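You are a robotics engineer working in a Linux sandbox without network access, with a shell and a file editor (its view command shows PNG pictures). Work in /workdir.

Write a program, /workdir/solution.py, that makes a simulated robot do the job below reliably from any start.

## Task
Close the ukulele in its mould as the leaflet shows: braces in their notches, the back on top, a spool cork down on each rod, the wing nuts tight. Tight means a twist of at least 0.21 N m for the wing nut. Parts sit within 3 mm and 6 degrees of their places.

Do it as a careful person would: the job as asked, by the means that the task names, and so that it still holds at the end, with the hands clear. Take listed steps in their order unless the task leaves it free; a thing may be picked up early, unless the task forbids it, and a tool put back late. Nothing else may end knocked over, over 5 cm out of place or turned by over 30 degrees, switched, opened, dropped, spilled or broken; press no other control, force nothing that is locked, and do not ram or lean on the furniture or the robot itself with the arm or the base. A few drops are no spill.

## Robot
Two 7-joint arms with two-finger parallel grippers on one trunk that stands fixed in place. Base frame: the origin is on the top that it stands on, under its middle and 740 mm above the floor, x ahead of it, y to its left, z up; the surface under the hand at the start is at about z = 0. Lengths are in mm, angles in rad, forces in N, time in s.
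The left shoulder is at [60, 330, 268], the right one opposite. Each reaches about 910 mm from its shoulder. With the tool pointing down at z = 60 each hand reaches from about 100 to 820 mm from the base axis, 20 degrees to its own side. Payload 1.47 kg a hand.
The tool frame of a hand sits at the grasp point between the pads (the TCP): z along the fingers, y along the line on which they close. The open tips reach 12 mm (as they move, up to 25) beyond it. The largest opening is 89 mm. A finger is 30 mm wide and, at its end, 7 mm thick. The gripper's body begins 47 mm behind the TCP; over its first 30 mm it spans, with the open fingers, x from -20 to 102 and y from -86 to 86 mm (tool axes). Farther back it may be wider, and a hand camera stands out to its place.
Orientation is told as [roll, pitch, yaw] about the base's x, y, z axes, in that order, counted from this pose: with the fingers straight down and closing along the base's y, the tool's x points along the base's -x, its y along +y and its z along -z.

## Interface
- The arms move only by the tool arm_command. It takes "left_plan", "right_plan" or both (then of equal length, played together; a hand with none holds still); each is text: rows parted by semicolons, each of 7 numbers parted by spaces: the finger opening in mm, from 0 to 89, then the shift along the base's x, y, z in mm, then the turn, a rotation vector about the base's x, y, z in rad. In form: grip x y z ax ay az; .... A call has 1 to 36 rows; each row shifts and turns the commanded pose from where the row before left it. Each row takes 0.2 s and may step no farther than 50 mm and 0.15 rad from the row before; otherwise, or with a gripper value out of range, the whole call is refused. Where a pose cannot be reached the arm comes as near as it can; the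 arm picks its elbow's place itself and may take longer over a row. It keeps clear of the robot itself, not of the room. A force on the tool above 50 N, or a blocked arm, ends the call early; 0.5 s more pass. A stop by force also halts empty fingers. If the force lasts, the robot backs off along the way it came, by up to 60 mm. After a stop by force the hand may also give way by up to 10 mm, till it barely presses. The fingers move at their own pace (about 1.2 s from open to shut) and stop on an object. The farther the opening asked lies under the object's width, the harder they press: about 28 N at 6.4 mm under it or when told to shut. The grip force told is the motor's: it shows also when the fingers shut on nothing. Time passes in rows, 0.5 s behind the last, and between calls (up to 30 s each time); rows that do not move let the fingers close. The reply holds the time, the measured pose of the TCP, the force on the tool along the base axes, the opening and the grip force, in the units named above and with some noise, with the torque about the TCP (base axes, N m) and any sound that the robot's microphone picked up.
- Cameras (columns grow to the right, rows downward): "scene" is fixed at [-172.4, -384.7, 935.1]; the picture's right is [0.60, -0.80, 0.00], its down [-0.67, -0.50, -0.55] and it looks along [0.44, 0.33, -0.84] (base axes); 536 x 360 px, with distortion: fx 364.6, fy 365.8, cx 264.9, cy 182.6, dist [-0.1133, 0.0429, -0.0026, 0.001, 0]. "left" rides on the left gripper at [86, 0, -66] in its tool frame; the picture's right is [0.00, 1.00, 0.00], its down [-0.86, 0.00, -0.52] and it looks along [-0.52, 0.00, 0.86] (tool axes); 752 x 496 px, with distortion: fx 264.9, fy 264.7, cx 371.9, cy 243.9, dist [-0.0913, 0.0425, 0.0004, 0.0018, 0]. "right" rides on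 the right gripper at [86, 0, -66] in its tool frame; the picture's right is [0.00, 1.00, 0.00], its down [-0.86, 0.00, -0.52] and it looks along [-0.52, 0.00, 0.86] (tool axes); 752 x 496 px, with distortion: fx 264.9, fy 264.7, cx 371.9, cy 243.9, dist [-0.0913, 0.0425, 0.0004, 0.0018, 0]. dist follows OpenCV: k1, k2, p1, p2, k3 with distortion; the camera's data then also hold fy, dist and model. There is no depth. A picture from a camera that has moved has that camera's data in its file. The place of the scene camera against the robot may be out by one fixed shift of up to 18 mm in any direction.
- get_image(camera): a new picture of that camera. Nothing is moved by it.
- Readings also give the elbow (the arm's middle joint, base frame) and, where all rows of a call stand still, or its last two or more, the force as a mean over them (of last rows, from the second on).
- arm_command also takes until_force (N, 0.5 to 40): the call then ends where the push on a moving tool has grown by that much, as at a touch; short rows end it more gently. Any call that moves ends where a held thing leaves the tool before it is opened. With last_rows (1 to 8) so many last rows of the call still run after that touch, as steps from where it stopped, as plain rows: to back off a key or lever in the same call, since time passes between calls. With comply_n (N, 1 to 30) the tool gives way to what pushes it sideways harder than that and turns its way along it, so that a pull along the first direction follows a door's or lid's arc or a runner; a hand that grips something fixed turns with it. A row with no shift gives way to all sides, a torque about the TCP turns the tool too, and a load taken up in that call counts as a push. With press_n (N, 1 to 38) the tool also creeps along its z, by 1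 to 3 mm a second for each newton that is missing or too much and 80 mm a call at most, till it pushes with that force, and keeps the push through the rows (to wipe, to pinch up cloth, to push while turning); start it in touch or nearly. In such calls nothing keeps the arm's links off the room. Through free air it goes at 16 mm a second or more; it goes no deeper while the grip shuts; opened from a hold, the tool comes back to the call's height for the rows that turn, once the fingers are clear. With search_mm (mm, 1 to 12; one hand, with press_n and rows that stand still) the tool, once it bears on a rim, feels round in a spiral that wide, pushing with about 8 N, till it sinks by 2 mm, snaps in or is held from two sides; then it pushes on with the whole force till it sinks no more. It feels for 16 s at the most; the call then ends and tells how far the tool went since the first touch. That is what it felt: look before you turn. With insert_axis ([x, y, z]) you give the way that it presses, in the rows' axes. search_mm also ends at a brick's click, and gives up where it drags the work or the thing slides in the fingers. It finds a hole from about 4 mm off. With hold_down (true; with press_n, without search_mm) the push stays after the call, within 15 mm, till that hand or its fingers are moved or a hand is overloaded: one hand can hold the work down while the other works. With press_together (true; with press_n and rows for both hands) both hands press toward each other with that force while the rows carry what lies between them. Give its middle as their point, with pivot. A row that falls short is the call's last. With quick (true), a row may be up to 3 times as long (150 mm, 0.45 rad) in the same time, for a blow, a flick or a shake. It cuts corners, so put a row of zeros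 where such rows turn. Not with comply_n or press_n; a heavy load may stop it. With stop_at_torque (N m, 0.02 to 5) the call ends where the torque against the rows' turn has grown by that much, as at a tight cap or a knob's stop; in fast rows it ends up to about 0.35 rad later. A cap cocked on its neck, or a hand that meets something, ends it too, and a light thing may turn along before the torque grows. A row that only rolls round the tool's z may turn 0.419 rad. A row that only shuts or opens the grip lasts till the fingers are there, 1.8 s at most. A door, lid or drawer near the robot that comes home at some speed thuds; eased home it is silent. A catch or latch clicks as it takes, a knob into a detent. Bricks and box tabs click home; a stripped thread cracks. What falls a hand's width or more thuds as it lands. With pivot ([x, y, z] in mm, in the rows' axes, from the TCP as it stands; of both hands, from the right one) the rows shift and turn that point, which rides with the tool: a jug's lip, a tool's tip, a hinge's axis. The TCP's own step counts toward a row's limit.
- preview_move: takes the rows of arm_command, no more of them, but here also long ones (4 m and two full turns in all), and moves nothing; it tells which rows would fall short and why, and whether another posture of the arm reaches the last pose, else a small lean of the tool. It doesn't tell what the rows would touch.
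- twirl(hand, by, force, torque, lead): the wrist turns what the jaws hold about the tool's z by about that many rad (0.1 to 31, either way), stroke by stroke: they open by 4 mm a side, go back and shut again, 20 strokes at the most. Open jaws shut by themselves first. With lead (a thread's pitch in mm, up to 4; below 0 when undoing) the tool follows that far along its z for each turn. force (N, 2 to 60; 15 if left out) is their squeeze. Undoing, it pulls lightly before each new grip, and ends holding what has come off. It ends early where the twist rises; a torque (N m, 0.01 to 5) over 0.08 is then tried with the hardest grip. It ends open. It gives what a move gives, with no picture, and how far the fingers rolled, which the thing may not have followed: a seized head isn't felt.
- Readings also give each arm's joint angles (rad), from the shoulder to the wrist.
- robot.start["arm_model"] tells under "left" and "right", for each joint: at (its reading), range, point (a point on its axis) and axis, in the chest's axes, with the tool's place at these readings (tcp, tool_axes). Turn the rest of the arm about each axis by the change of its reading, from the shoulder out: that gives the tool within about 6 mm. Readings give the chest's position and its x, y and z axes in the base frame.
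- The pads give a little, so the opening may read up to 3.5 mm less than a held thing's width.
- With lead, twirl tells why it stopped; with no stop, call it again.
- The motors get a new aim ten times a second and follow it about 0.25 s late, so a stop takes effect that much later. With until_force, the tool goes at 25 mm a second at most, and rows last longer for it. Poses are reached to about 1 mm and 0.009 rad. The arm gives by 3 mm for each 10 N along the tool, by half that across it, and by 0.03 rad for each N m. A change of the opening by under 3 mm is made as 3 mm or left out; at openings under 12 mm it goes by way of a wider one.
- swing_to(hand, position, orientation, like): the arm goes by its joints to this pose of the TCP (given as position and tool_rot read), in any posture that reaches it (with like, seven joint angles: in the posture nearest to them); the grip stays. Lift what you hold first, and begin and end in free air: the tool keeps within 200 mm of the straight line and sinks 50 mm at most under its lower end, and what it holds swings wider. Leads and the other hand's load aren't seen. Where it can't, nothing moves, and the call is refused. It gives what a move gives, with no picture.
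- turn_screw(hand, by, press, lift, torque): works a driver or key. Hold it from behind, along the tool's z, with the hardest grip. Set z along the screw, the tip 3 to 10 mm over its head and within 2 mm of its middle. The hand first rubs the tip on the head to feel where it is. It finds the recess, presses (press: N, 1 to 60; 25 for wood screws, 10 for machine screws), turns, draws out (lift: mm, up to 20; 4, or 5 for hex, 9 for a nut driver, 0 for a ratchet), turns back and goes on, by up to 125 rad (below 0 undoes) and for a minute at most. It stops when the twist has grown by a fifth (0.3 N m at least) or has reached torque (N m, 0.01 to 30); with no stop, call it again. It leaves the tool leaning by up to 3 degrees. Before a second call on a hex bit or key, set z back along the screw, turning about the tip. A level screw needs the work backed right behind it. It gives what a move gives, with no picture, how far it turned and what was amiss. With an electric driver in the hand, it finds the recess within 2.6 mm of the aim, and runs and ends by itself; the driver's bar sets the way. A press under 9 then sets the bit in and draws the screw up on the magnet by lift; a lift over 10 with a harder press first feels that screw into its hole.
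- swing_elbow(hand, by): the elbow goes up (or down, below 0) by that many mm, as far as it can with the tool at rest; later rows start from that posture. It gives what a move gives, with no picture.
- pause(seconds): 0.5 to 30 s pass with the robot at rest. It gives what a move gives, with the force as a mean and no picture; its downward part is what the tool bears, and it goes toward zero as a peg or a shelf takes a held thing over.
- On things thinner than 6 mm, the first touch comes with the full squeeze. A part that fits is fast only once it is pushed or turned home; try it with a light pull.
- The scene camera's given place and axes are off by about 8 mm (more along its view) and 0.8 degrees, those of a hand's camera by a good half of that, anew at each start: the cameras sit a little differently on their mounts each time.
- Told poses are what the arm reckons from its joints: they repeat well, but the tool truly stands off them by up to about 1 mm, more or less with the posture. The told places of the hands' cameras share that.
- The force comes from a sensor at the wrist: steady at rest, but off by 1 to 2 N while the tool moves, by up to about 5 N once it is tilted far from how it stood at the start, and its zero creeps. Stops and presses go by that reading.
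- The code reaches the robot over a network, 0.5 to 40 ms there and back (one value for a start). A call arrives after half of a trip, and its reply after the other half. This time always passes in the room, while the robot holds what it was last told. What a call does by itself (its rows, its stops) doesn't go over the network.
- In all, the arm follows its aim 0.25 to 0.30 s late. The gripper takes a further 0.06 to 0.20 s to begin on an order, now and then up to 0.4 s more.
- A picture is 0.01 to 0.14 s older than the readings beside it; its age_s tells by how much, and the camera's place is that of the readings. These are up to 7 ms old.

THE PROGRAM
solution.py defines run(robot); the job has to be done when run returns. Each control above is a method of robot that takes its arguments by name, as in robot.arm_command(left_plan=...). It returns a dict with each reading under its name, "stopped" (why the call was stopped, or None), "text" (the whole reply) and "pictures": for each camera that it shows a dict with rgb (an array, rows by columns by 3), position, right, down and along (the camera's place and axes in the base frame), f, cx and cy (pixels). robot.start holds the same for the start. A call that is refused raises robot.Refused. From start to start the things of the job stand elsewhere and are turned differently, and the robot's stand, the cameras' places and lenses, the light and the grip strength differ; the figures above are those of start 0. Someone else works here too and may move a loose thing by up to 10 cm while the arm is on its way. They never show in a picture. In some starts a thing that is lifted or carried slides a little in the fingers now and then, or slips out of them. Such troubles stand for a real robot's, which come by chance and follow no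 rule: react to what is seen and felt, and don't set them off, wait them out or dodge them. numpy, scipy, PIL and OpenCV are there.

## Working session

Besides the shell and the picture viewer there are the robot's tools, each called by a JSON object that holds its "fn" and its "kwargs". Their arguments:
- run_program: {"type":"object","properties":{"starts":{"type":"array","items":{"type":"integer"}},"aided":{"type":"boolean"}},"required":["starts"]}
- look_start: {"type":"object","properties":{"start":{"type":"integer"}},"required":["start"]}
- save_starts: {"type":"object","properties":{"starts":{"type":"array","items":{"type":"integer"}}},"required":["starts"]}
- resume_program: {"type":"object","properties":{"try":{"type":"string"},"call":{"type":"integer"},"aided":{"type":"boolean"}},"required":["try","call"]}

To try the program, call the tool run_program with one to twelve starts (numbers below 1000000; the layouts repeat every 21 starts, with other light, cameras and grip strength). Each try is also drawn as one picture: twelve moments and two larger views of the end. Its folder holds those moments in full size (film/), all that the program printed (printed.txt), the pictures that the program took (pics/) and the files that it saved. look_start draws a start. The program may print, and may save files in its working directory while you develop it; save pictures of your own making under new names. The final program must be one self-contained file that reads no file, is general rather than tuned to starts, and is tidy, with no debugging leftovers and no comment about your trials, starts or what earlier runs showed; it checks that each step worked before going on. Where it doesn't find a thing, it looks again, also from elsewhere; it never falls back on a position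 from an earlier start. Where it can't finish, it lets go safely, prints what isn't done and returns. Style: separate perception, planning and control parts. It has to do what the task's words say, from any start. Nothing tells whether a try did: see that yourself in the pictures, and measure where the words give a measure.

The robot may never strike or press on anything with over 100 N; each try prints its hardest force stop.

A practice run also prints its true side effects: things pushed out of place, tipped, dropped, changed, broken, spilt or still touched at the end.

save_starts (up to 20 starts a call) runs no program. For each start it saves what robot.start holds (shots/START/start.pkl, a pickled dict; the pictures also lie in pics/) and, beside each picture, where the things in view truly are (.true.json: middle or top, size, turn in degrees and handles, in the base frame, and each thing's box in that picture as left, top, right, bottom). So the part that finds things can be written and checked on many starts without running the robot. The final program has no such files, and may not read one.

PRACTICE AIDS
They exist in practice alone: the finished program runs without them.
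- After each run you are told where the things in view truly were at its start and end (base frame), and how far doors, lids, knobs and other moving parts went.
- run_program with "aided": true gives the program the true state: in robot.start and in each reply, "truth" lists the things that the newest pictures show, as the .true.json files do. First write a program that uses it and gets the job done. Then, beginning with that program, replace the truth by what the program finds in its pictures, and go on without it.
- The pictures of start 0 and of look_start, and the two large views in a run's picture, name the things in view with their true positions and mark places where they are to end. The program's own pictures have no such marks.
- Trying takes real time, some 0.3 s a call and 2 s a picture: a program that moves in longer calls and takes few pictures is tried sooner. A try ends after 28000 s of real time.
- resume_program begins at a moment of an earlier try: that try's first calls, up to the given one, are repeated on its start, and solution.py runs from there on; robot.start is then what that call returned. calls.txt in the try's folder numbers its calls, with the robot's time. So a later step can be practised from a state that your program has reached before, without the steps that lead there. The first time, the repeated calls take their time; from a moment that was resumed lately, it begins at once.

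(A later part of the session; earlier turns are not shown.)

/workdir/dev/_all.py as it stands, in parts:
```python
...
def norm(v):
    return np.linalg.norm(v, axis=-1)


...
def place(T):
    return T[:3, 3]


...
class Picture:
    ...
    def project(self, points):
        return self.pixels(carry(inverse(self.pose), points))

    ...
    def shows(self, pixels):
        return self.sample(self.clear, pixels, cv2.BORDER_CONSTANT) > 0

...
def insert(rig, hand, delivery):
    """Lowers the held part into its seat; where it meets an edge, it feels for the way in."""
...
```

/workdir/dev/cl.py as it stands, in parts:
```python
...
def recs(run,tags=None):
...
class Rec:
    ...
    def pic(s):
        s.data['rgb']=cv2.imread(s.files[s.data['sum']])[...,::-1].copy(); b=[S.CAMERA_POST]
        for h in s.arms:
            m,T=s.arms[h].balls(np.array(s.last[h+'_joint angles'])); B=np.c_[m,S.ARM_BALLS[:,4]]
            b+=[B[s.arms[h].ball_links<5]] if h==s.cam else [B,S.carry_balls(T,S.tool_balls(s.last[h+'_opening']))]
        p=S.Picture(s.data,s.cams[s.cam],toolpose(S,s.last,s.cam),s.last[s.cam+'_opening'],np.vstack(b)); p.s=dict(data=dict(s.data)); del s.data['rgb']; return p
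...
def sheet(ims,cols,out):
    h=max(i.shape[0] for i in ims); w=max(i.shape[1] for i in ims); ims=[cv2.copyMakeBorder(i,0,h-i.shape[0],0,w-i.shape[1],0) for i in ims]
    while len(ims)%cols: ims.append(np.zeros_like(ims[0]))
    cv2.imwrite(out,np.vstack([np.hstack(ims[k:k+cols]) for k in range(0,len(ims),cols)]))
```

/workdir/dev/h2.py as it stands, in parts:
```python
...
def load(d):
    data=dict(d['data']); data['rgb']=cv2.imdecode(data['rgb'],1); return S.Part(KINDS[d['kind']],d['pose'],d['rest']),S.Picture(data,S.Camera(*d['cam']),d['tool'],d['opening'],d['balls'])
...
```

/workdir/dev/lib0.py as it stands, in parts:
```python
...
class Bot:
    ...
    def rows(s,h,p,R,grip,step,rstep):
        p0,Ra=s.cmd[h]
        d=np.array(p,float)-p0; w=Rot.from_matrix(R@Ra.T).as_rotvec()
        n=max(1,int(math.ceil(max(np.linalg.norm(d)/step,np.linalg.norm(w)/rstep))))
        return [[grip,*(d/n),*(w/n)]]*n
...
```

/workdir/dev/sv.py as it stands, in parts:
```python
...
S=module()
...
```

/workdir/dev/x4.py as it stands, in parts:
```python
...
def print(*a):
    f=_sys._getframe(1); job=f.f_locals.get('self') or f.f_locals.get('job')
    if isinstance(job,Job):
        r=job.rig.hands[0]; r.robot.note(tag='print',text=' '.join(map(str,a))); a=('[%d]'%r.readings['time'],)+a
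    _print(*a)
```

```bash
cd /workdir; cat dev/p5.py; cat dev/lg.py; python3 dev/lg.py 034_start190 200 300 | head -60
```

```text
"""plan from a snapshot: p5.py RUN K"""
import sys; sys.path.insert(0,'dev')
from p1 import *
import zlib
L=pickle.load(open(f'runs/{sys.argv[1]}/log.pkl','rb')); s=[l[1]['snap'] for l in L if l[0]=='note' and l[1].get('tag')=='snap'][int(sys.argv[2])]
rob=F(0); rob.start=s['start']; job=S.Job(rob); rig=job.rig; rig.hands[0].readings.update(s['readings']); rig.mould=s['mould']
c,m=pickle.loads(zlib.decompress(s['maps'])); rig.bench.carved,rig.bench.mat_views=c,m.astype(np.uint8)
rig.parts=[S.Part(KINDS[k],T,r,b) for k,T,r,b in s['parts']]
for p in rig.parts:
    if p.kind is S.BRACE_REST: p.pose=S.Floor().level_spot(p.pose)
    if p.kind in S.BRACES: p.pose=p.pose@S.turn(S.X,-np.arcsin(p.spot[2,1]))
for step,ii in zip(job.steps,s['seats']):
    for seat,(i,seat.done) in zip(step,ii): seat.part=None if i is None else rig.parts[i]
rig.update_space(); seats=[[x for x in st if not x.done] for st in job.steps if not all(x.done for x in st)][0]
parts=job.loose_parts(seats); print([(p.kind.name,S.place(p.pose).round(1),p.rest,round(np.degrees(S.heading(p.spot)),1)) for p in parts+[p for p in rig.parts if p.kind is S.BRACE_REST]])
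t=time.time(); PL=job.planner(seats); m=PL.best_move(parts); print(m and describe(m),round(time.time()-t))
"""lg.py RUN [t0 t1]: calls between two times; without times the moves"""
import sys,pickle,numpy as np,glob
np.set_printoptions(precision=1,suppress=True,linewidth=200)
L=pickle.load(open(glob.glob(f'/workdir/runs/{sys.argv[1]}*')[-1]+'/log.pkl','rb')); t=0; n=0; k=0
rng=[float(v) for v in sys.argv[2:4]]
for name,kw,r,_ in L:
    t=r.get('time',t); n+=name not in('note','start')
    on=rng and rng[0]<=t<=rng[1]
    if name=='note':
        if kw['tag']=='snap': k+=1
        if kw['tag']=='move' and (on or not rng): print('%.0f snap%d %s'%(t,k-1,kw['what']))
        if kw['tag']=='print' and (on or not rng): print('%.0f   !! %s'%(t,kw['text']))
        if on and kw['tag'] not in('snap','move','print'): print('   look',kw['tag'],n+1)
    elif on and name=='preview_move': print('   preview',r['text'][:80])
    elif on and name!='get_image' and name!='start':
        if 'refused' in r: print(n,name,'REFUSED',r['refused'][:60]); continue
        h=kw.get('hand') or ('left' if 'left_plan' in kw else 'right'); s=''
        if name=='arm_command':
            R=np.array([x.split() for x in kw[h+'_plan'].split(';')],float); s='%d g%.0f d%s a%.2f '%(len(R),R[0,0],R[:,1:4].sum(0),R[:,6].sum())+' '.join('%s=%s'%(a[:5],b) for a,b in kw.items() if 'plan' not in a)
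        print('%.1f %s %s %s -> %s y%.2f o%.1f F%s Tz%.2f %s'%(t,h[0],name[:3],s,np.array(r[h+'_position']),r[h+'_tool_rot'][2],r[h+'_opening'],np.array(r[h+'_contact_force']),r[h+'_ft_torque'][2],(r['stopped'] or '').split(':')[-1][:60]))
200.6 r arm 1 g0 d[0. 0. 0.] a0.00  -> [110.6 108.9  27.9] y-1.18 o7.0 F[ 0.5 -0.4  0.3] Tz0.00 
202.0 r arm 4 g0 d[ 0.  0. 90.] a0.00  -> [110.1 108.3 117.3] y-1.18 o6.7 F[ 0.3 -0.6 -0.5] Tz0.00 
   look pick 106
203.8 r swi  -> [231.2  62.5 171.8] y-2.21 o6.7 F[ 0.3 -0.5 -0.4] Tz-0.01 
205.3 r swi  -> [358.1 114.6 174.3] y3.14 o6.7 F[ 0.3 -0.5 -0.1] Tz0.02 
206.3 r arm 2 g0 d[  0.5  -0.1 -50.8] a0.00  -> [358.2 114.8 124.2] y3.14 o6.7 F[ 0.5 -0.2  0.1] Tz0.00 
   look come_over_seat 110
210.7 r arm 18 g0 d[  0.   0. -43.] a0.00 until=3.5 -> [358.5 114.8  84.4] y3.14 o6.7 F[ 0.4 -0.4  0.4] Tz0.00  the force on the tool changed by as much as was asked; the 
211.8 r arm 1 g24 d[0. 0. 0.] a0.00  -> [358.4 114.1  84.1] y3.14 o23.7 F[ 0.1 -2.6 -0.2] Tz0.02 
213.2 r arm 4 g24 d[ 0.  0. 90.] a0.00  -> [358.6 114.7 174.6] y3.14 o24.1 F[ 0.4 -0.2 -0.4] Tz0.00 
   look shows_in_seat 114
213 snap3 long brace0 [240  24] r c14.7 push
216.2 r arm 1 g0 d[0. 0. 0.] a0.00  -> [358.4 114.5 174.6] y3.14 o0.0 F[ 0.5 -0.3 -0.2] Tz0.00 
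217.3 r swi  -> [329.4  99.  247.8] y-3.12 o0.0 F[ 0.4 -0.1 -0.3] Tz0.01 
218.9 r swi  -> [226.4 -63.3 123.5] y3.14 o0.0 F[ 0.3 -0.2  0.1] Tz-0.01 
   look come_down 118
219.8 r arm 2 g0 d[  0.1  -0.  -47.1] a0.00  -> [226.8 -62.1  76.1] y3.14 o0.0 F[ 0.4 -0.3  0. ] Tz-0.01 
   look come_down 120
221.4 r arm 1 g42 d[0. 0. 0.] a0.00  -> [226.7 -62.2  76.2] y3.14 o42.5 F[ 0.3 -0.3  0.1] Tz-0.01 
223.7 r arm 5 g42 d[-0.2  0.4 44.5] a0.00 until=15 -> [226.6 -62.2 121.5] y3.14 o42.5 F[ 0.3 -0.3 -0.2] Tz0.00 
227.9 r swi  -> [324.2 -67.1 220.9] y-0.83 o42.5 F[ 0.  -0.4 -0.1] Tz-0.05 
   look view 124
230.0 r swi  -> [349.   66.4 224.2] y-0.01 o42.5 F[ 0.1 -0.7  0.2] Tz-0.06 
   look view 126
230 snap4 long brace0 [240  24] r c14.7 push
233.8 r arm 1 g0 d[0. 0. 0.] a0.00  -> [349.1  66.1 224.2] y-0.01 o0.0 F[ 0.2 -0.7 -0.1] Tz-0.06 
238.3 r swi  -> [226.4 -61.6 124.1] y3.13 o0.0 F[0.4 0.  0. ] Tz0.00 
   look come_down 129
239.2 r arm 2 g0 d[  0.1  -0.  -47.1] a0.00  -> [226.2 -62.5  75.9] y3.13 o0.0 F[ 0.3 -0.2 -0.1] Tz0.00 
   look come_down 131
241.8 r arm 9 g0 d[  0.   0. -42.] a0.00 until=4 -> [226.6 -61.6  34.5] y3.13 o0.0 F[ 0.3 -0.1  0.1] Tz-0.01 
243.9 r arm 25 g0 d[  1.9 200.    0. ] a0.00 until=8 -> [227.4 -28.5  36.7] y3.13 o0.0 F[-1.  -0.3  2.8] Tz0.01  the force on the tool passed its limit at 50 N (the reading
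244.7 r arm 1 g0 d[-0. -2.  0.] a0.00  -> [227.2 -31.7  35.5] y3.13 o0.0 F[ 0.2 -0.2 -0.1] Tz-0.02 
246.0 r arm 4 g0 d[ 0.  0. 90.] a0.00  -> [226.6 -32.  125.3] y3.13 o0.0 F[ 0.3 -0.1 -0.3] Tz-0.01 
246   !! Trying again: the long brace does not slide on
247.5 r arm 1 g42 d[0. 0. 0.] a0.00  -> [226.8 -31.7 125.5] y3.13 o42.2 F[ 0.2 -0.1 -0.2] Tz-0.02 
248.7 r arm 2 g42 d[ 0.2 -1.1 15.8] a0.00 until=15 -> [227.5 -32.7 141.6] y3.13 o42.2 F[ 0.4 -0.1 -0.1] Tz0.01 
249 snap5 long brace0 [240  52] l c15.7 push
251.6 l arm 1 g0 d[0. 0. 0.] a0.00  -> [250.3 659.4 397.9] y-2.10 o0.0 F[ 0.1 -0.5 -0.3] Tz0.00 
253.7 r swi  -> [ 319.9 -330.2  398.1] y-3.14 o42.2 F[ 0.4  0.  -0.3] Tz0.00 
257.2 l swi  -> [558.9 371.4 391.7] y-2.59 o0.0 F[-1.5 -0.8  0.1] Tz0.10 
259.1 l swi  -> [340.1 -76.2 272.1] y-3.02 o0.0 F[-1.  -0.7 -0.1] Tz0.12 
261.1 l swi  -> [226.5 -34.1 123.8] y3.13 o0.0 F[-0.1 -0.3 -0.5] Tz0.00 
   look come_down 143
262.0 l arm 2 g0 d[ -0.   -0.  -48.1] a0.00  -> [226.5 -33.8  75.4] y3.13 o0.0 F[-0.3  0.  -0.4] Tz0.01 
   look come_down 145
263.7 l arm 1 g42 d[0. 0. 0.] a0.00  -> [227.  -33.6  75.9] y3.13 o41.1 F[-0.2 -0.4 -0.2] Tz0.00 
267.3 l arm 8 g42 d[ 0.5  0.4 75.2] a-0.00 until=15 -> [227.2 -33.9 151.6] y3.13 o41.4 F[-0.1 -0.2 -0.3] Tz0.00 
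269.0 l swi  -> [170.6  82.5 231.6] y2.92 o41.4 F[-1.  -0.8  0. ] Tz0.09 
   look view 149
271.6 l swi  -> [210.8 -68.1 220.6] y-1.81 o41.4 F[-0.6 -0.5  0.3] Tz-0.04 
   look view 151
272 snap6 long brace0 [239  51] l c15.6 push
275.1 l arm 1 g0 d[0. 0. 0.] a0.00  -> [210.7 -67.7 220.6] y-1.82 o0.0 F[-0.7 -0.5  0.4] Tz-0.05 
277.6 l swi  -> [229.  -35.2 123.8] y3.14 o0.0 F[-0.4 -0.2 -0.3] Tz0.00 
   look come_down 154
278.5 l arm 2 g0 d[ -0.   -0.  -48.1] a0.00  -> [229.4 -35.   75.8] y3.14 o0.0 F[ 0.1 -0.2  0.1] Tz0.01 
   look come_down 156
281.1 l arm 9 g0 d[  0.   0. -42.] a0.00 until=4 -> [229.2 -35.1  34.2] y3.14 o0.0 F[ 0.  -0.2  0. ] Tz0.01 
289.6 l arm 26 g0 d[  0. 200.   0.] a0.00 until=8 -> [228.8 164.9  33.5] y3.14 o0.0 F[ 0.1 -0.4 -0.2] Tz0.01 
```

```bash
cd /workdir; export OMP_NUM_THREADS=1 OPENBLAS_NUM_THREADS=1; cat dev/see.py | head -30; python3 dev/see.py 034_start190 236 280 come_down 0.8; python3 dev/lg.py 034_start169 | head -12; for k in 3 4; do python3 dev/p5.py 034_start169 $k; python3 dev/p5.py 034_start190 $k; done
```

```text
"""see.py RUN t0 t1 [tag] [scale]: sheet of the pictures between two times, with the part's outline"""
import sys; sys.path.insert(0,'dev')
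from cl import *
run=glob.glob(f'runs/{sys.argv[1]}*')[-1][5:]; t0,t1=map(float,sys.argv[2:4]); tag=sys.argv[4].split(',') if len(sys.argv)>4 and sys.argv[4]!='-' else None; sc=int(sys.argv[5]) if len(sys.argv)>5 else 1; ims=[]
for r in [r for r in recs(run,tag) if t0<=r.t<=t1][:12]:
    p=r.pic(); it=[(r.part.kind.shape,r.part.pose)] if r.part and not r.held else [(r.held.kind.shape,r.pose@r.held.pose)] if r.held else []
    im=overlay(S,p,it,sc)[:440*sc]
    if sc>1 and it:
        u,v=(p.project(S.place(it[0][1])[None])[0]*sc).astype(int); im=cv2.copyMakeBorder(im,220,220,260,260,0)[max(v,0):max(v,0)+440,max(u,0):max(u,0)+520]
    im=im.copy(); cv2.putText(im,'%.0f %s %s'%(r.t,r.cam,r.tag),(5,20),0,.6,(0,255,255),2); ims.append(im)
sheet(ims,min(len(ims),2 if sc==1 else 3),'v/see.png')
115 snap0 wing nut1 [ 435 -136] l c14.5 carry
170 snap1 short brace0 [162  69] r c1.4 seat
198 snap2 middle brace0 [110 109] r c1.8 seat
221 snap3 long brace0 [240  24] r c14.7 push
301   !! Trying again: no long brace that can be taken is to be seen
364   !! Trying again: no long brace that can be taken is to be seen
427   !! Trying again: no long brace that can be taken is to be seen
489   !! Trying again: no long brace that can be taken is to be seen
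545   !! Trying again: no long brace that can be taken is to be seen
680   !! Trying again: no long brace that can be taken is to be seen
739   !! Trying again: no long brace that can be taken is to be seen
803   !! Trying again: no long brace that can be taken is to be seen
[('long brace', array([239.9,  24.1,   6.4]), 0, np.float64(89.7)), ('brace rest', array([215.9,  62.8,   0. ]), 0, np.float64(93.7))]
long brace [240.  24.] r0 R cost 14.7 (0.8,0.8) pitch 0 op 0 hov 90/90 q5 -0.0/-0.0 -> PUSH [226.4 -62.4  33.8] z[ 0.  0. -1.] x[ 1. -0.  0.] [241. 224.] 1
[('long brace', array([240.3,  23.9,   5.9]), 0, np.float64(89.7)), ('brace rest', array([215.9,  62.7,   0. ]), 0, np.float64(93.7))]
long brace [240.  24.] r0 R cost 14.7 (0.8,0.8) pitch 0 op 0 hov 90/90 q5 -0.0/-0.0 -> PUSH [226.8 -62.6  33.8] z[ 0.  0. -1.] x[ 1. -0.  0.] [241. 224.] 1
[('long brace', array([240.4,  26. ,   3.6]), 1, np.float64(89.2)), ('brace rest', array([215.9,  62.8,   0. ]), 0, np.float64(93.7))]
None 0
[('long brace', array([240.1,  24.2,   6.6]), 0, np.float64(89.4)), ('brace rest', array([215.9,  62.7,   0. ]), 0, np.float64(93.7))]
long brace [240.  24.] r0 R cost 14.7 (0.8,0.8) pitch 0 op 0 hov 90/90 q5 -0.0/-0.0 -> PUSH [226.2 -62.2  33.8] z[ 0.  0. -1.] x[ 1. -0.  0.] [242. 224.] 2Traceback (most recent call last):
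  File "/workdir/dev/see.py", line 4, in <module>
    run=glob.glob(f'runs/{sys.argv[1]}*')[-1][5:]; t0,t1=map(float,sys.argv[2:4]); tag=sys.argv[4].split(',') if len(sys.argv)>4 and sys.argv[4]!='-' else None; sc=int(sys.argv[5]) if len(sys.argv)>5 else 1; ims=[]
                                                                                                                                                                    ~~~^^^^^^^^^^^^^
ValueError: invalid literal for int() with base 10: '0.8'
```

```bash
cd /workdir; export OMP_NUM_THREADS=1 OPENBLAS_NUM_THREADS=1; python3 dev/see.py 034_start190 215 280 come_down 2;  cp v/see.png v/see190.png; python3 dev/see.py 034_start169 220 245 - 2; python3 dev/lg.py 034_start169 220 245
```

```text
221.3 r arm 4 g24 d[ 0.  0. 90.] a0.00  -> [357.9 114.7 174.2] y-3.14 o24.1 F[ 0.2 -0.2 -0.3] Tz-0.01 
   look shows_in_seat 113
221 snap3 long brace0 [240  24] r c14.7 push
224.5 r arm 1 g0 d[0. 0. 0.] a0.00  -> [358.6 115.  174.1] y-3.14 o0.0 F[ 0.2 -0.1 -0.3] Tz0.00 
226.0 r swi  -> [339.6  -5.6 177.9] y3.00 o0.0 F[ 0.3 -0.1  0. ] Tz0.00 
227.2 r swi  -> [225.5 -63.  124.1] y3.14 o0.0 F[ 0.2 -0.1 -0.3] Tz0.00 
   look come_down 117
228.1 r arm 2 g0 d[ -0.2   0.1 -47.6] a0.00  -> [226.3 -62.1  76.4] y3.13 o0.0 F[ 0.1  0.3 -0.1] Tz-0.01 
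   look come_down 119
229.9 r arm 1 g42 d[0. 0. 0.] a0.00  -> [226.3 -62.6  76.4] y3.13 o42.1 F[ 0.2  0.  -0.1] Tz-0.01 
232.2 r arm 5 g42 d[ 0.1 -0.3 45.2] a-0.00 until=15 -> [226.4 -62.7 121.8] y3.13 o42.1 F[ 0.4 -0.1 -0.1] Tz0.00 
235.6 l swi  -> [388.8 140.3 397.8] y2.62 o36.4 F[ 0.3 -0.2  0.2] Tz0.00 
237.4 r swi  -> [168.2  35.7 151.2] y2.57 o42.1 F[ 0.4  0.4 -0.1] Tz-0.03 
238.9 r swi  -> [183.1 133.7 220.2] y2.05 o42.1 F[0.7 0.2 0.2] Tz-0.06 
   look view 125
241.9 r swi  -> [179.9 -34.1 230.9] y-2.69 o42.1 F[ 0.4 -0.8 -0.2] Tz0.04 
   look view 127
```

View /workdir/v/see190.png

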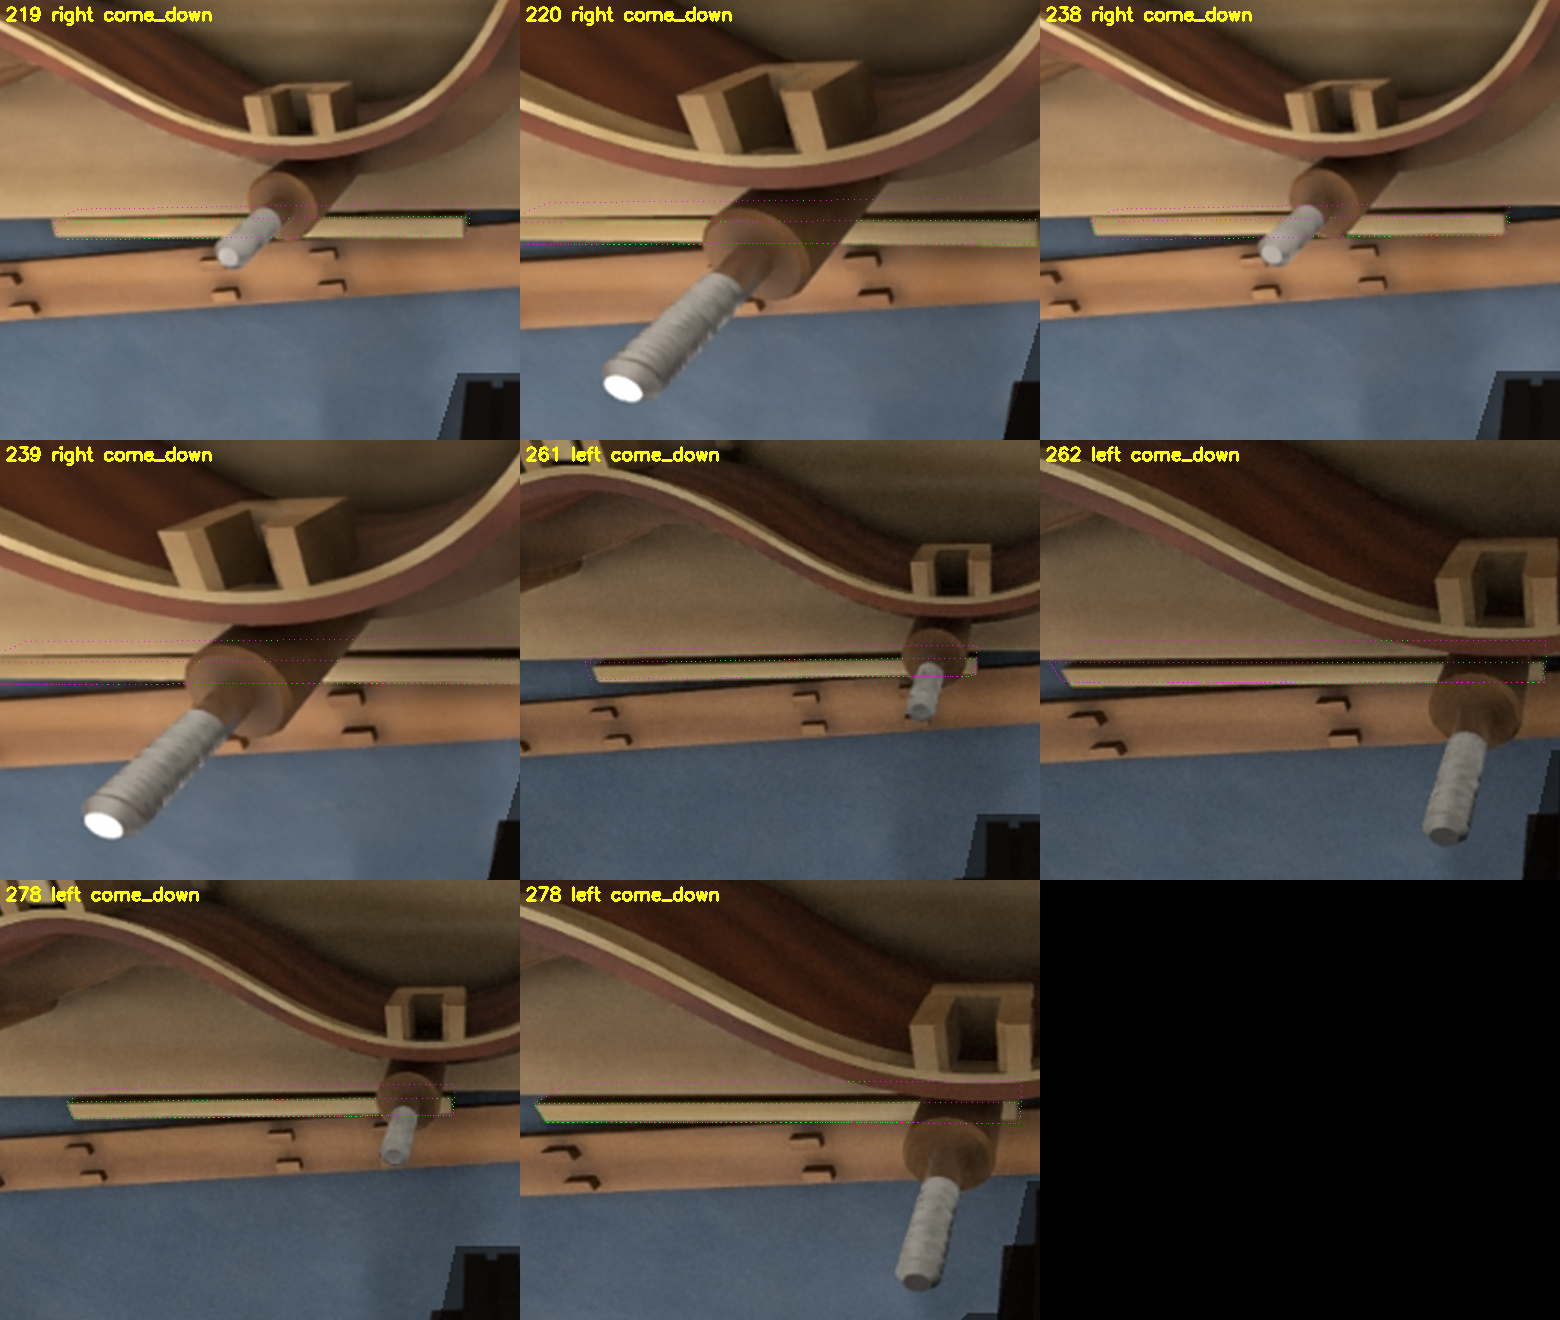

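View /workdir/v/see.png

```text
read_image /workdir/v/see.png failed: ret.returncode=1, ret.stderr=b'convert: the picture is 4512x1760 pixels; each side may be at most 4096\n'
```

```bash
cd /workdir; export OMP_NUM_THREADS=1 OPENBLAS_NUM_THREADS=1; python3 dev/lg.py 034_start165 425 445 | cut -c1-150; python3 dev/z8.py 02 03 2>/dev/null | tail -30 | cut -c1-160; ls runs/034_start165/pics | wc -l
```

```text
425.4 r arm 3 g0 d[0. 0. 0.] a0.00 press=9 searc=5 inser=[0, 0, -1] -> [357.8 -89.7 101. ] y3.13 o36.3 F[-0.5 -0.8  0.7] Tz0.01  it sank and bears aga
426.6 r arm 1 g55 d[0. 0. 0.] a0.00  -> [357.8 -89.7 101. ] y3.13 o54.3 F[-0.2 -0.5  0.1] Tz0.01 
428.1 r arm 4 g55 d[ 0.  0. 90.] a0.00  -> [357.7 -89.6 190.6] y3.13 o54.3 F[-0.3 -0.2  0.1] Tz-0.01 
428 snap12 spool0 [ 78 -90] l c1.5 seat
430.4 l swi  -> [201.8  90.7 138.5] y2.99 o54.9 F[-0.4  0.5 -0.8] Tz0.01 
431.6 l swi  -> [ 75.9 -89.7 121.9] y2.75 o54.9 F[-1.   0.6 -0.9] Tz0.02 
   look come_down 244
432.6 l arm 2 g55 d[ -0.    0.  -48.1] a0.00  -> [ 76.8 -89.3  73.7] y2.75 o54.9 F[-0.6  0.5 -0.8] Tz0.02 
   look come_down 246
435.1 l arm 9 g55 d[  0.3   0.2 -42.1] a0.11 until=4 -> [ 76.9 -89.1  31.2] y2.86 o54.9 F[-0.5  0.6 -0.7] Tz0.03 
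436.5 l arm 1 g0 d[0. 0. 0.] a0.00  -> [ 76.9 -89.   31.3] y2.86 o37.2 F[-0.6  0.4 -0.6] Tz0.02 
438.8 l arm 4 g0 d[ 0.  0. 90.] a0.00  -> [ 76.4 -89.8 121.4] y2.86 o37.2 F[-0.5  0.4 -1.2] Tz0.01 
   look pick 250
440.8 l swi  -> [113.8  64.4 199.4] y2.71 o0.0 F[-0.6  0.2 -0.9] Tz0.01  the held thing left the tool; the commanded pose is now the
441   !! Trying again: the spool has slipped out
442.3 r pau  -> [357.8 -89.7 191.1] y3.13 o54.3 F[ 0.  -0.2  0.1] Tz-0.02 
443.8 l arm 1 g42 d[0. 0. 0.] a0.00  -> [112.9  64.5 199.2] y2.70 o42.3 F[-0.8  0.7 -0.9] Tz0.03 
030127 1274 wing nut4 [419 307] l c6.2 stand pitch -0.00 w 22.0 call+2 swi [458 320 148] F28 -> 3 [567 299
030127 1560 wing nut0 [589 280] l c1.4 seat pitch 0.00 w 2.8 call+1 arm [587 279 115] F25 -> 0 [588 278
031139 483 wing nut0 [ 338 -200] r c0.8 seat pitch 0.00 w 2.9 call+1 arm [ 336 -199  126] F20 -> 1 [ 511 -228
031139 665 wing nut1 [ 568 -208] r c7.2 stand pitch -0.50 w 32.8 call+2 swi [ 513 -210  163] F21 -> 2 [ 318 -191
031139 1045 wing nut2 [405 311] l c8.7 stand pitch 0.95 w 32.8 call+2 swi [357 292 105] F22 -> 4 [356 282
031139 1086 wing nut4 [356 282] l c6.5 stand pitch -0.00 w 32.8 call+5 arm [491 332  60] F22 -> 1 [474 331
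031141 990 wing nut3 [311 251] l c6.1 stand pitch 0.00 w 22.1 call+2 swi [383 216 162] F28 -> 0 [367 271
031144 153 wing nut3 [471 -84] r c17.2 carry pitch -0.00 w 8.8 call+1 arm [494 -82  89] F22 -> 1 [ 572 -314
034165 163 wing nut3 [471 -83] r c17.0 carry pitch 0.00 w 8.4 call+1 arm [495 -81  88] F25 -> 2 [479 -80
034165 441 spool0 [ 78 -90] l c1.5 seat pitch -0.30 w 37.2 call+2 swi [114  64 199] F25 -> 0 [ 108 -193
034174 1001 wing nut1 [ 236 -265] l c13.7 carry pitch -0.30 w 32.8 call+1 arm [ 234 -263  120] F28 -> 0 [ 247 -214
034188 1201 wing nut3 [ 300 -184] l c8.1 stand pitch -0.00 w 22.4 call+2 swi [ 307 -196  116] F28 -> 1 [ 344 -168
034190 1079 wing nut4 [130 -71] l c6.6 stand pitch 0.00 w 21.8 call+1 arm [129 -92  80] F28 -> 2 [135 -71
034190 1366 wing nut0 [ 358 -220] r c1.5 seat pitch 0.00 w 3.0 call+1 arm [ 356 -220  114] F25 -> 0 [ 356 -220
034190 1394 wing nut0 [ 356 -220] l c1.6 seat pitch -0.00 w 3.0 call+1 arm [ 355 -220  119] F25 -> 0 [ 362 -216
('back0', 'seat') {'ok': 45, 'slip': 1}
('brace0', 'carry') {'ok': 13}
('brace0', 'seat') {'ok': 138, 'slip': 2, 'miss': 1}
('brace1', 'pass') {'ok': 5}
('spool0', 'seat') {'ok': 226, 'miss': 1, 'slip': 1}
('wing nut0', 'carry') {'ok': 1, 'miss': 25}
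('wing nut0', 'seat') {'ok': 207, 'slip': 13, 'miss': 1}
('wing nut1', 'carry') {'ok': 65, 'slip': 3}
('wing nut1', 'stand') {'ok': 131, 'slip': 4}
('wing nut2', 'carry') {'ok': 10, 'slip': 2}
('wing nut2', 'stand') {'slip': 2, 'ok': 25}
('wing nut3', 'carry') {'ok': 13, 'slip': 3}
('wing nut3', 'stand') {'ok': 27, 'miss': 8, 'slip': 4}
('wing nut4', 'carry') {'ok': 5, 'slip': 1}
('wing nut4', 'stand') {'miss': 5, 'ok': 27, 'slip': 4}
1154
```

```bash
cd /workdir; export OMP_NUM_THREADS=1 OPENBLAS_NUM_THREADS=1; cat dev/cl.py; cat > dev/q1.py <<'E'
import sys; sys.path.insert(0,'dev')
from cl import *
ims=[]; P=np.array([[19,65,18.]])
rs=[r for r in recs('034_start165',None) if 440<r.t<1100]
out=[]
for r in rs:
    p=r.pic(); d=S.norm(S.place(p.pose)-P[0]); px=p.project(P)
    if p.shows(px)[0]: out.append((d,r.t,px[0],p.rgb))
out.sort(key=lambda o:o[0])
for d,t,(u,v),rgb in out[:8]:
    im=cv2.copyMakeBorder(rgb,60,60,60,60,0)[int(v):int(v)+120,int(u):int(u)+120]; im=cv2.resize(im[...,::-1],None,fx=3,fy=3,interpolation=cv2.INTER_CUBIC); cv2.putText(im,'%.0f'%t,(5,20),0,.6,(0,255,255),2); ims.append(im)
cv2.imwrite('v/q1.png',np.vstack([np.hstack(ims[:4]),np.hstack(ims[4:8])]))
E
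python3 dev/q1.py; python3 dev/p5.py 034_start165 15
```

```text
"""close-up records of a run: recs(run) -> list of dicts with picture, note, truth"""
import sys; sys.path.insert(0,'dev')
from sv import *
def part_of(t): return t and S.Part(KINDS[t[0]],t[1],t[2],t[3])
def recs(run,tags=None):
    d='/workdir/runs/'+run; L=pickle.load(open(d+'/log.pkl','rb'))
    cache=d+'/sums.pkl'
    if os.path.exists(cache): files=pickle.load(open(cache,'rb'))
    else:
        files={int(cv2.imread(f).sum()):f for f in glob.glob(d+'/pics/*.png')}; pickle.dump(files,open(cache,'wb'))
    snaps=[l[1]['snap'] for l in L if l[0]=='note' and l[1].get('tag')=='snap']; st=snaps[0]['start']
    cams={h:camera_of(S,v) for h,v in snaps[0]['hands'].items()}
    arms={h:S.Arm(st['arm_model'][h],S.pose((0,0,268)),h=='left') for h in cams}
    last={}; note=None; snap=None; move=None; out=[]
    for i,(name,kw,r,t) in enumerate(L):
        if name=='note':
            if kw['tag']=='snap': snap=kw['snap']
            elif kw['tag']=='move': move=kw
            elif kw['tag']!='print': note=kw
            continue
        last.update({k:v for k,v in r.items() if k not in('pictures','truth')})
        if name=='get_image' and note and (tags is None or note['tag'] in tags):
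            out.append(Rec(i=i,L=L,cam=kw['camera'],data=r['pictures'][kw['camera']],note=note,last=dict(last),truth=r.get('truth'),snap=snap,move=move,files=files,cams=cams,arms=arms,run=run))
    return out
def recal(run,R):
    """gives the records a calibration by the present code"""
    f=f'/workdir/runs/{run}/cal.pkl'
    if not os.path.exists(f):
        V=[r for r in recs(run,['view']) if r.snap is None]; out={}
        for h in('left','right'):
            c=V[0].cams[h]; c.mount=S.CAMERA_IN_TOOL.copy(); c.frame=np.eye(4); m=S.calibrate(c,[r.pic() for r in V if r.cam==h],R[-1].snap['mould']); out[h]=c.mount,m
        pickle.dump(out,open(f,'wb'))
    out=pickle.load(open(f,'rb'))
    for r in R: r.cams[r.cam].mount=out[r.cam][0]; r.cams[r.cam].frame=S.shift(z=-out[r.cam][1][2,3]); r.mould=r.cams[r.cam].frame@out[r.cam][1]; r.pose=r.cams[r.cam].frame@toolpose(S,r.last,r.cam)
    print(run,{h:(S.place(m).round(2).tolist(),round(S.heading(m),4)) for h,(c,m) in out.items()}); return R
class Rec:
    def __init__(s,**k): s.__dict__.update(k); s.held=part_of(s.note['held']); s.part=part_of(s.note['part']); s.pose=s.note['pose']; s.goal=s.note['goal']; s.tag=s.note['tag']; s.t=s.last['time']
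    def pic(s):
        s.data['rgb']=cv2.imread(s.files[s.data['sum']])[...,::-1].copy(); b=[S.CAMERA_POST]
        for h in s.arms:
            m,T=s.arms[h].balls(np.array(s.last[h+'_joint angles'])); B=np.c_[m,S.ARM_BALLS[:,4]]
            b+=[B[s.arms[h].ball_links<5]] if h==s.cam else [B,S.carry_balls(T,S.tool_balls(s.last[h+'_opening']))]
        p=S.Picture(s.data,s.cams[s.cam],toolpose(S,s.last,s.cam),s.last[s.cam+'_opening'],np.vstack(b)); p.s=dict(data=dict(s.data)); del s.data['rgb']; return p
    def after(s,pred):
        for name,kw,r,t in s.L[s.i+1:]:
            if name=='note' and kw['tag']=='snap': return
            if pred(name,kw,r): yield name,kw,r
def sheet(ims,cols,out):
    h=max(i.shape[0] for i in ims); w=max(i.shape[1] for i in ims); ims=[cv2.copyMakeBorder(i,0,h-i.shape[0],0,w-i.shape[1],0) for i in ims]
    while len(ims)%cols: ims.append(np.zeros_like(ims[0]))
    cv2.imwrite(out,np.vstack([np.hstack(ims[k:k+cols]) for k in range(0,len(ims),cols)]))
[('spool', array([18.1, 64.8, 18.3]), 1, np.float64(-23.6)), ('brace rest', array([198. ,  48.1,   0. ]), 0, np.float64(90.0))]
None 55
```

View /workdir/v/q1.png

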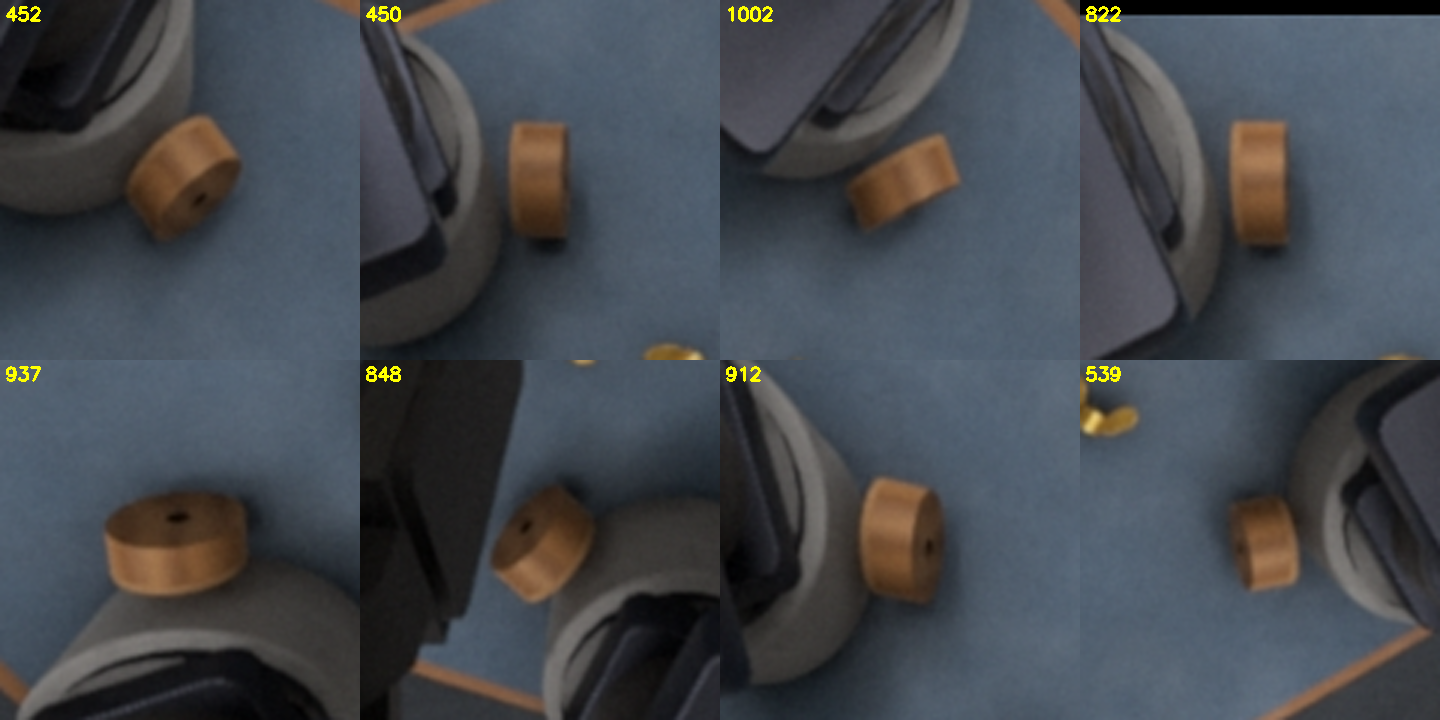

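View /workdir/start0/pics/000_right.png

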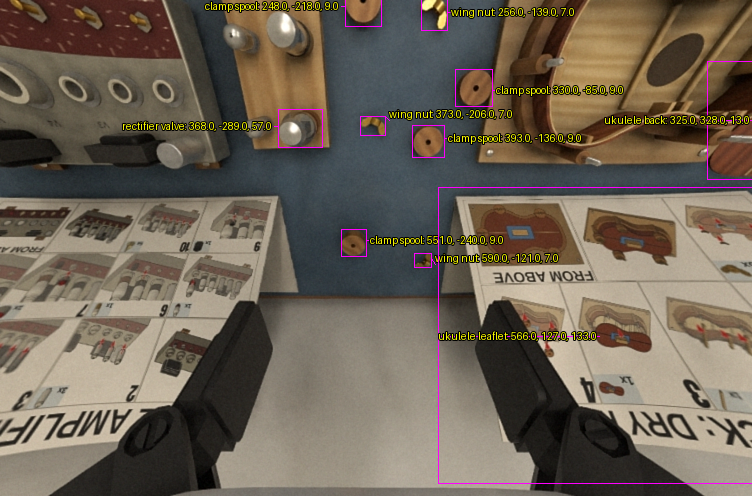

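```bash
cd /workdir; export OMP_NUM_THREADS=1 OPENBLAS_NUM_THREADS=1; cat > dev/q2.py <<'E'
import sys; sys.path.insert(0,'dev')
from cl import *
runs={}
for d in sorted(glob.glob('runs/0[23]*_start*')):
    if os.path.exists(d+'/log.pkl') and int(d[5:8]) in (19,28,29,30,31,34) and len(glob.glob(d+'/pics/*'))>150 and len(glob.glob(d+'/pics/*'))<400: runs[int(d.split('start')[1])%21]=d[5:]
print(sorted(runs)); rows=[]
for lay in sorted(runs):
    R=[r for r in recs(runs[lay],['come_down']) if r.part and r.part.kind.name=='spool'][1::2][:5]; ims=[]
    for r in R:
        p=r.pic(); u,v=p.project(S.place(r.part.pose)[None])[0]
        im=cv2.copyMakeBorder(p.rgb,50,50,50,50,0)[int(v):int(v)+100,int(u):int(u)+100][...,::-1].copy(); cv2.putText(im,str(lay),(2,12),0,.45,(0,255,255),1); ims.append(im)
    ims+=[np.zeros((100,100,3),np.uint8)]*(5-len(ims)); rows.append(np.hstack(ims))
sheet(rows,3,'v/q2.png')
E
timeout 500 python3 dev/q2.py; cat shots/0/pics/*right*.true.json | head -c 900
```

```text
[0, 1, 2, 3, 4, 5, 6, 7, 8, 9, 10, 11, 12, 13, 14, 15, 16, 17, 18, 19, 20]
{"time_s": 0.0, "things": [{"name": "middle brace", "centre": [67.0, -102.0, 7.0], "size": [7.0, 113.0, 13.0], "yaw": 156.0, "tilt": 0, "foot_top_z": [0.0, 13.0]}, {"name": "short brace", "centre": [80.0, 180.0, 7.0], "size": [7.0, 87.0, 13.0], "yaw": -18.0, "tilt": 0, "foot_top_z": [0.0, 13.0]}, {"name": "long brace", "centre": [105.0, 88.0, 9.0], "size": [7.0, 149.0, 13.0], "yaw": 94.0, "tilt": 2, "foot_top_z": [0.0, 19.0]}, {"name": "ukulele back", "centre": [325.0, 328.0, 13.0], "size": [242.0, 162.0, 27.0], "yaw": 176.0, "tilt": 0, "foot_top_z": [0.0, 27.0], "box": [707, 61, 851, 179]}, {"name": "clamp spool", "centre": [330.0, -85.0, 9.0], "size": [36.0, 38.0, 18.0], "yaw": -157.0, "tilt": 0, "foot_top_z":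 [0.0, 18.0], "box": [455, 69, 492, 106]}, {"name": "clamp spool", "centre": [-17.0, -84.0, 9.0], "size": [36.0, 38.0, 18.0], "yaw": -76.0, "tilt": 0, "foot_top_z": [0.0, 18.0]}, 
```

View /workdir/v/q2.png

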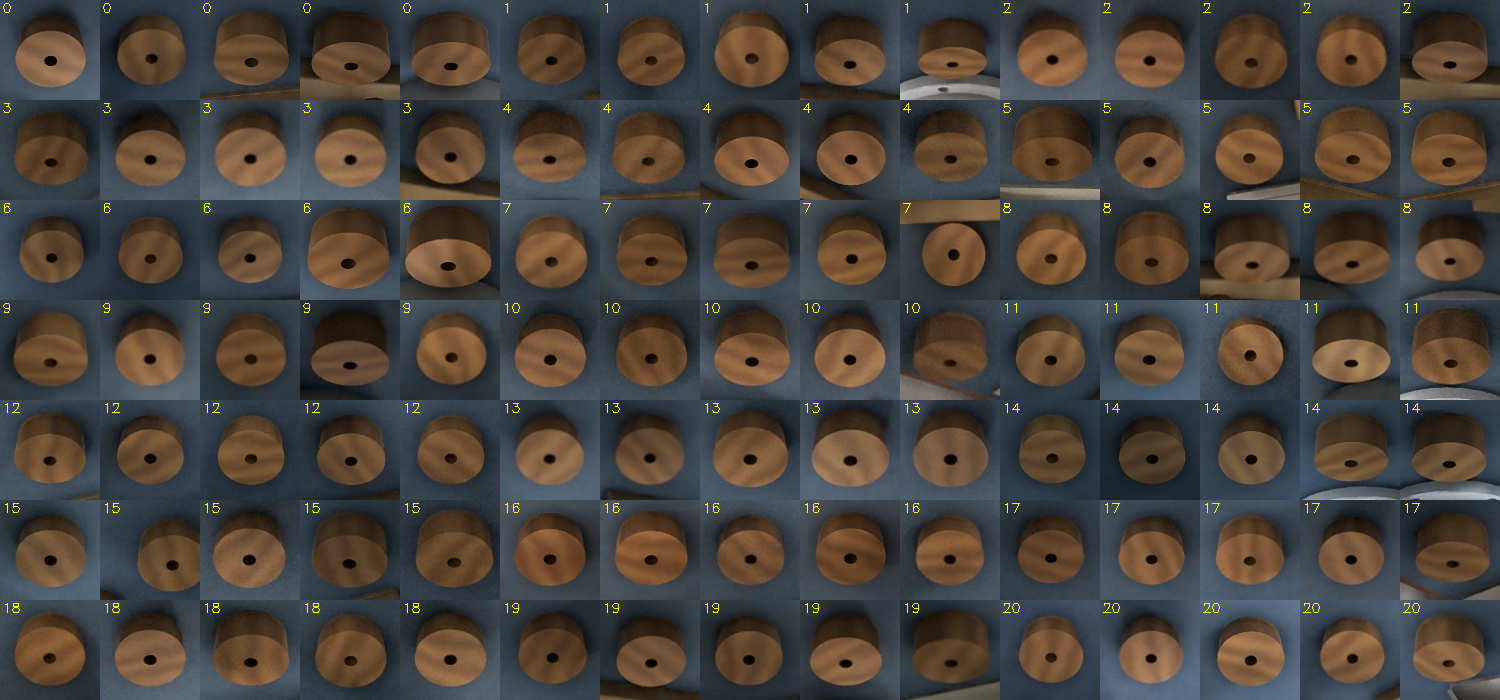

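```bash
cd /workdir; python3 - <<'E'
import json,glob,collections
c=collections.Counter()
for s in range(21):
    seen={}
    for f in glob.glob(f'shots/{s}/pics/*.true.json'):
        for t in json.load(open(f))['things']:
            if 'spool' in t['name']: seen[tuple(t['centre'])]=t['tilt']
    c.update(seen.values())
print(c)
import pickle
L=pickle.load(open('runs/034_start165/log.pkl','rb'))
for l in L[::-1]:
    tr=l[2].get('truth') if isinstance(l[2],dict) else None
    if tr:
        th=tr['things'] if isinstance(tr,dict) else tr
        x=[t for t in th if 'spool' in t['name'] and t['centre'][0]<50]
        if x: print(x); break
E
ls v | head -80 | tr '\n' ' '
```

```text
Counter({0: 105})
[{'name': 'clamp spool', 'centre': [19.0, 65.0, 18.0], 'size': [36.0, 38.0, 18.0], 'yaw': -25.0, 'tilt': 90, 'foot_top_z': [-6.0, 42.0]}]
a.png b.png bz.png c.png cal22.pkl cal23.pkl cal24.pkl cal25.pkl cal26.pkl cal27.pkl cal28.pkl cal29.pkl cal30.pkl cal31.pkl cal32.pkl cal33.pkl cal34.pkl cal35.pkl cal36.pkl cal37.pkl cal38.pkl cal39.pkl cal40.pkl cal41.pkl cal42.pkl det22.pkl det23.pkl det24.pkl det25.pkl det26.pkl det27.pkl det28.pkl det29.pkl det30.pkl det31.pkl det32.pkl det33.pkl det34.pkl det35.pkl det36.pkl det37.pkl det38.pkl det39.pkl det40.pkl det41.pkl det42.pkl g.bak held.pkl hm29.png hm30.png hm35.png hm38.png hm39.png hm41.png is1.png m.png map0.png map14.png map19.png map8.png mc1.txt mc2.txt mem.txt p1a.txt p1b.txt pa.txt pb.txt q1.png q2.png sc0.png sc12.png sc18.png sc6.png see.png see190.png st29.pkl st35.pkl 
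```

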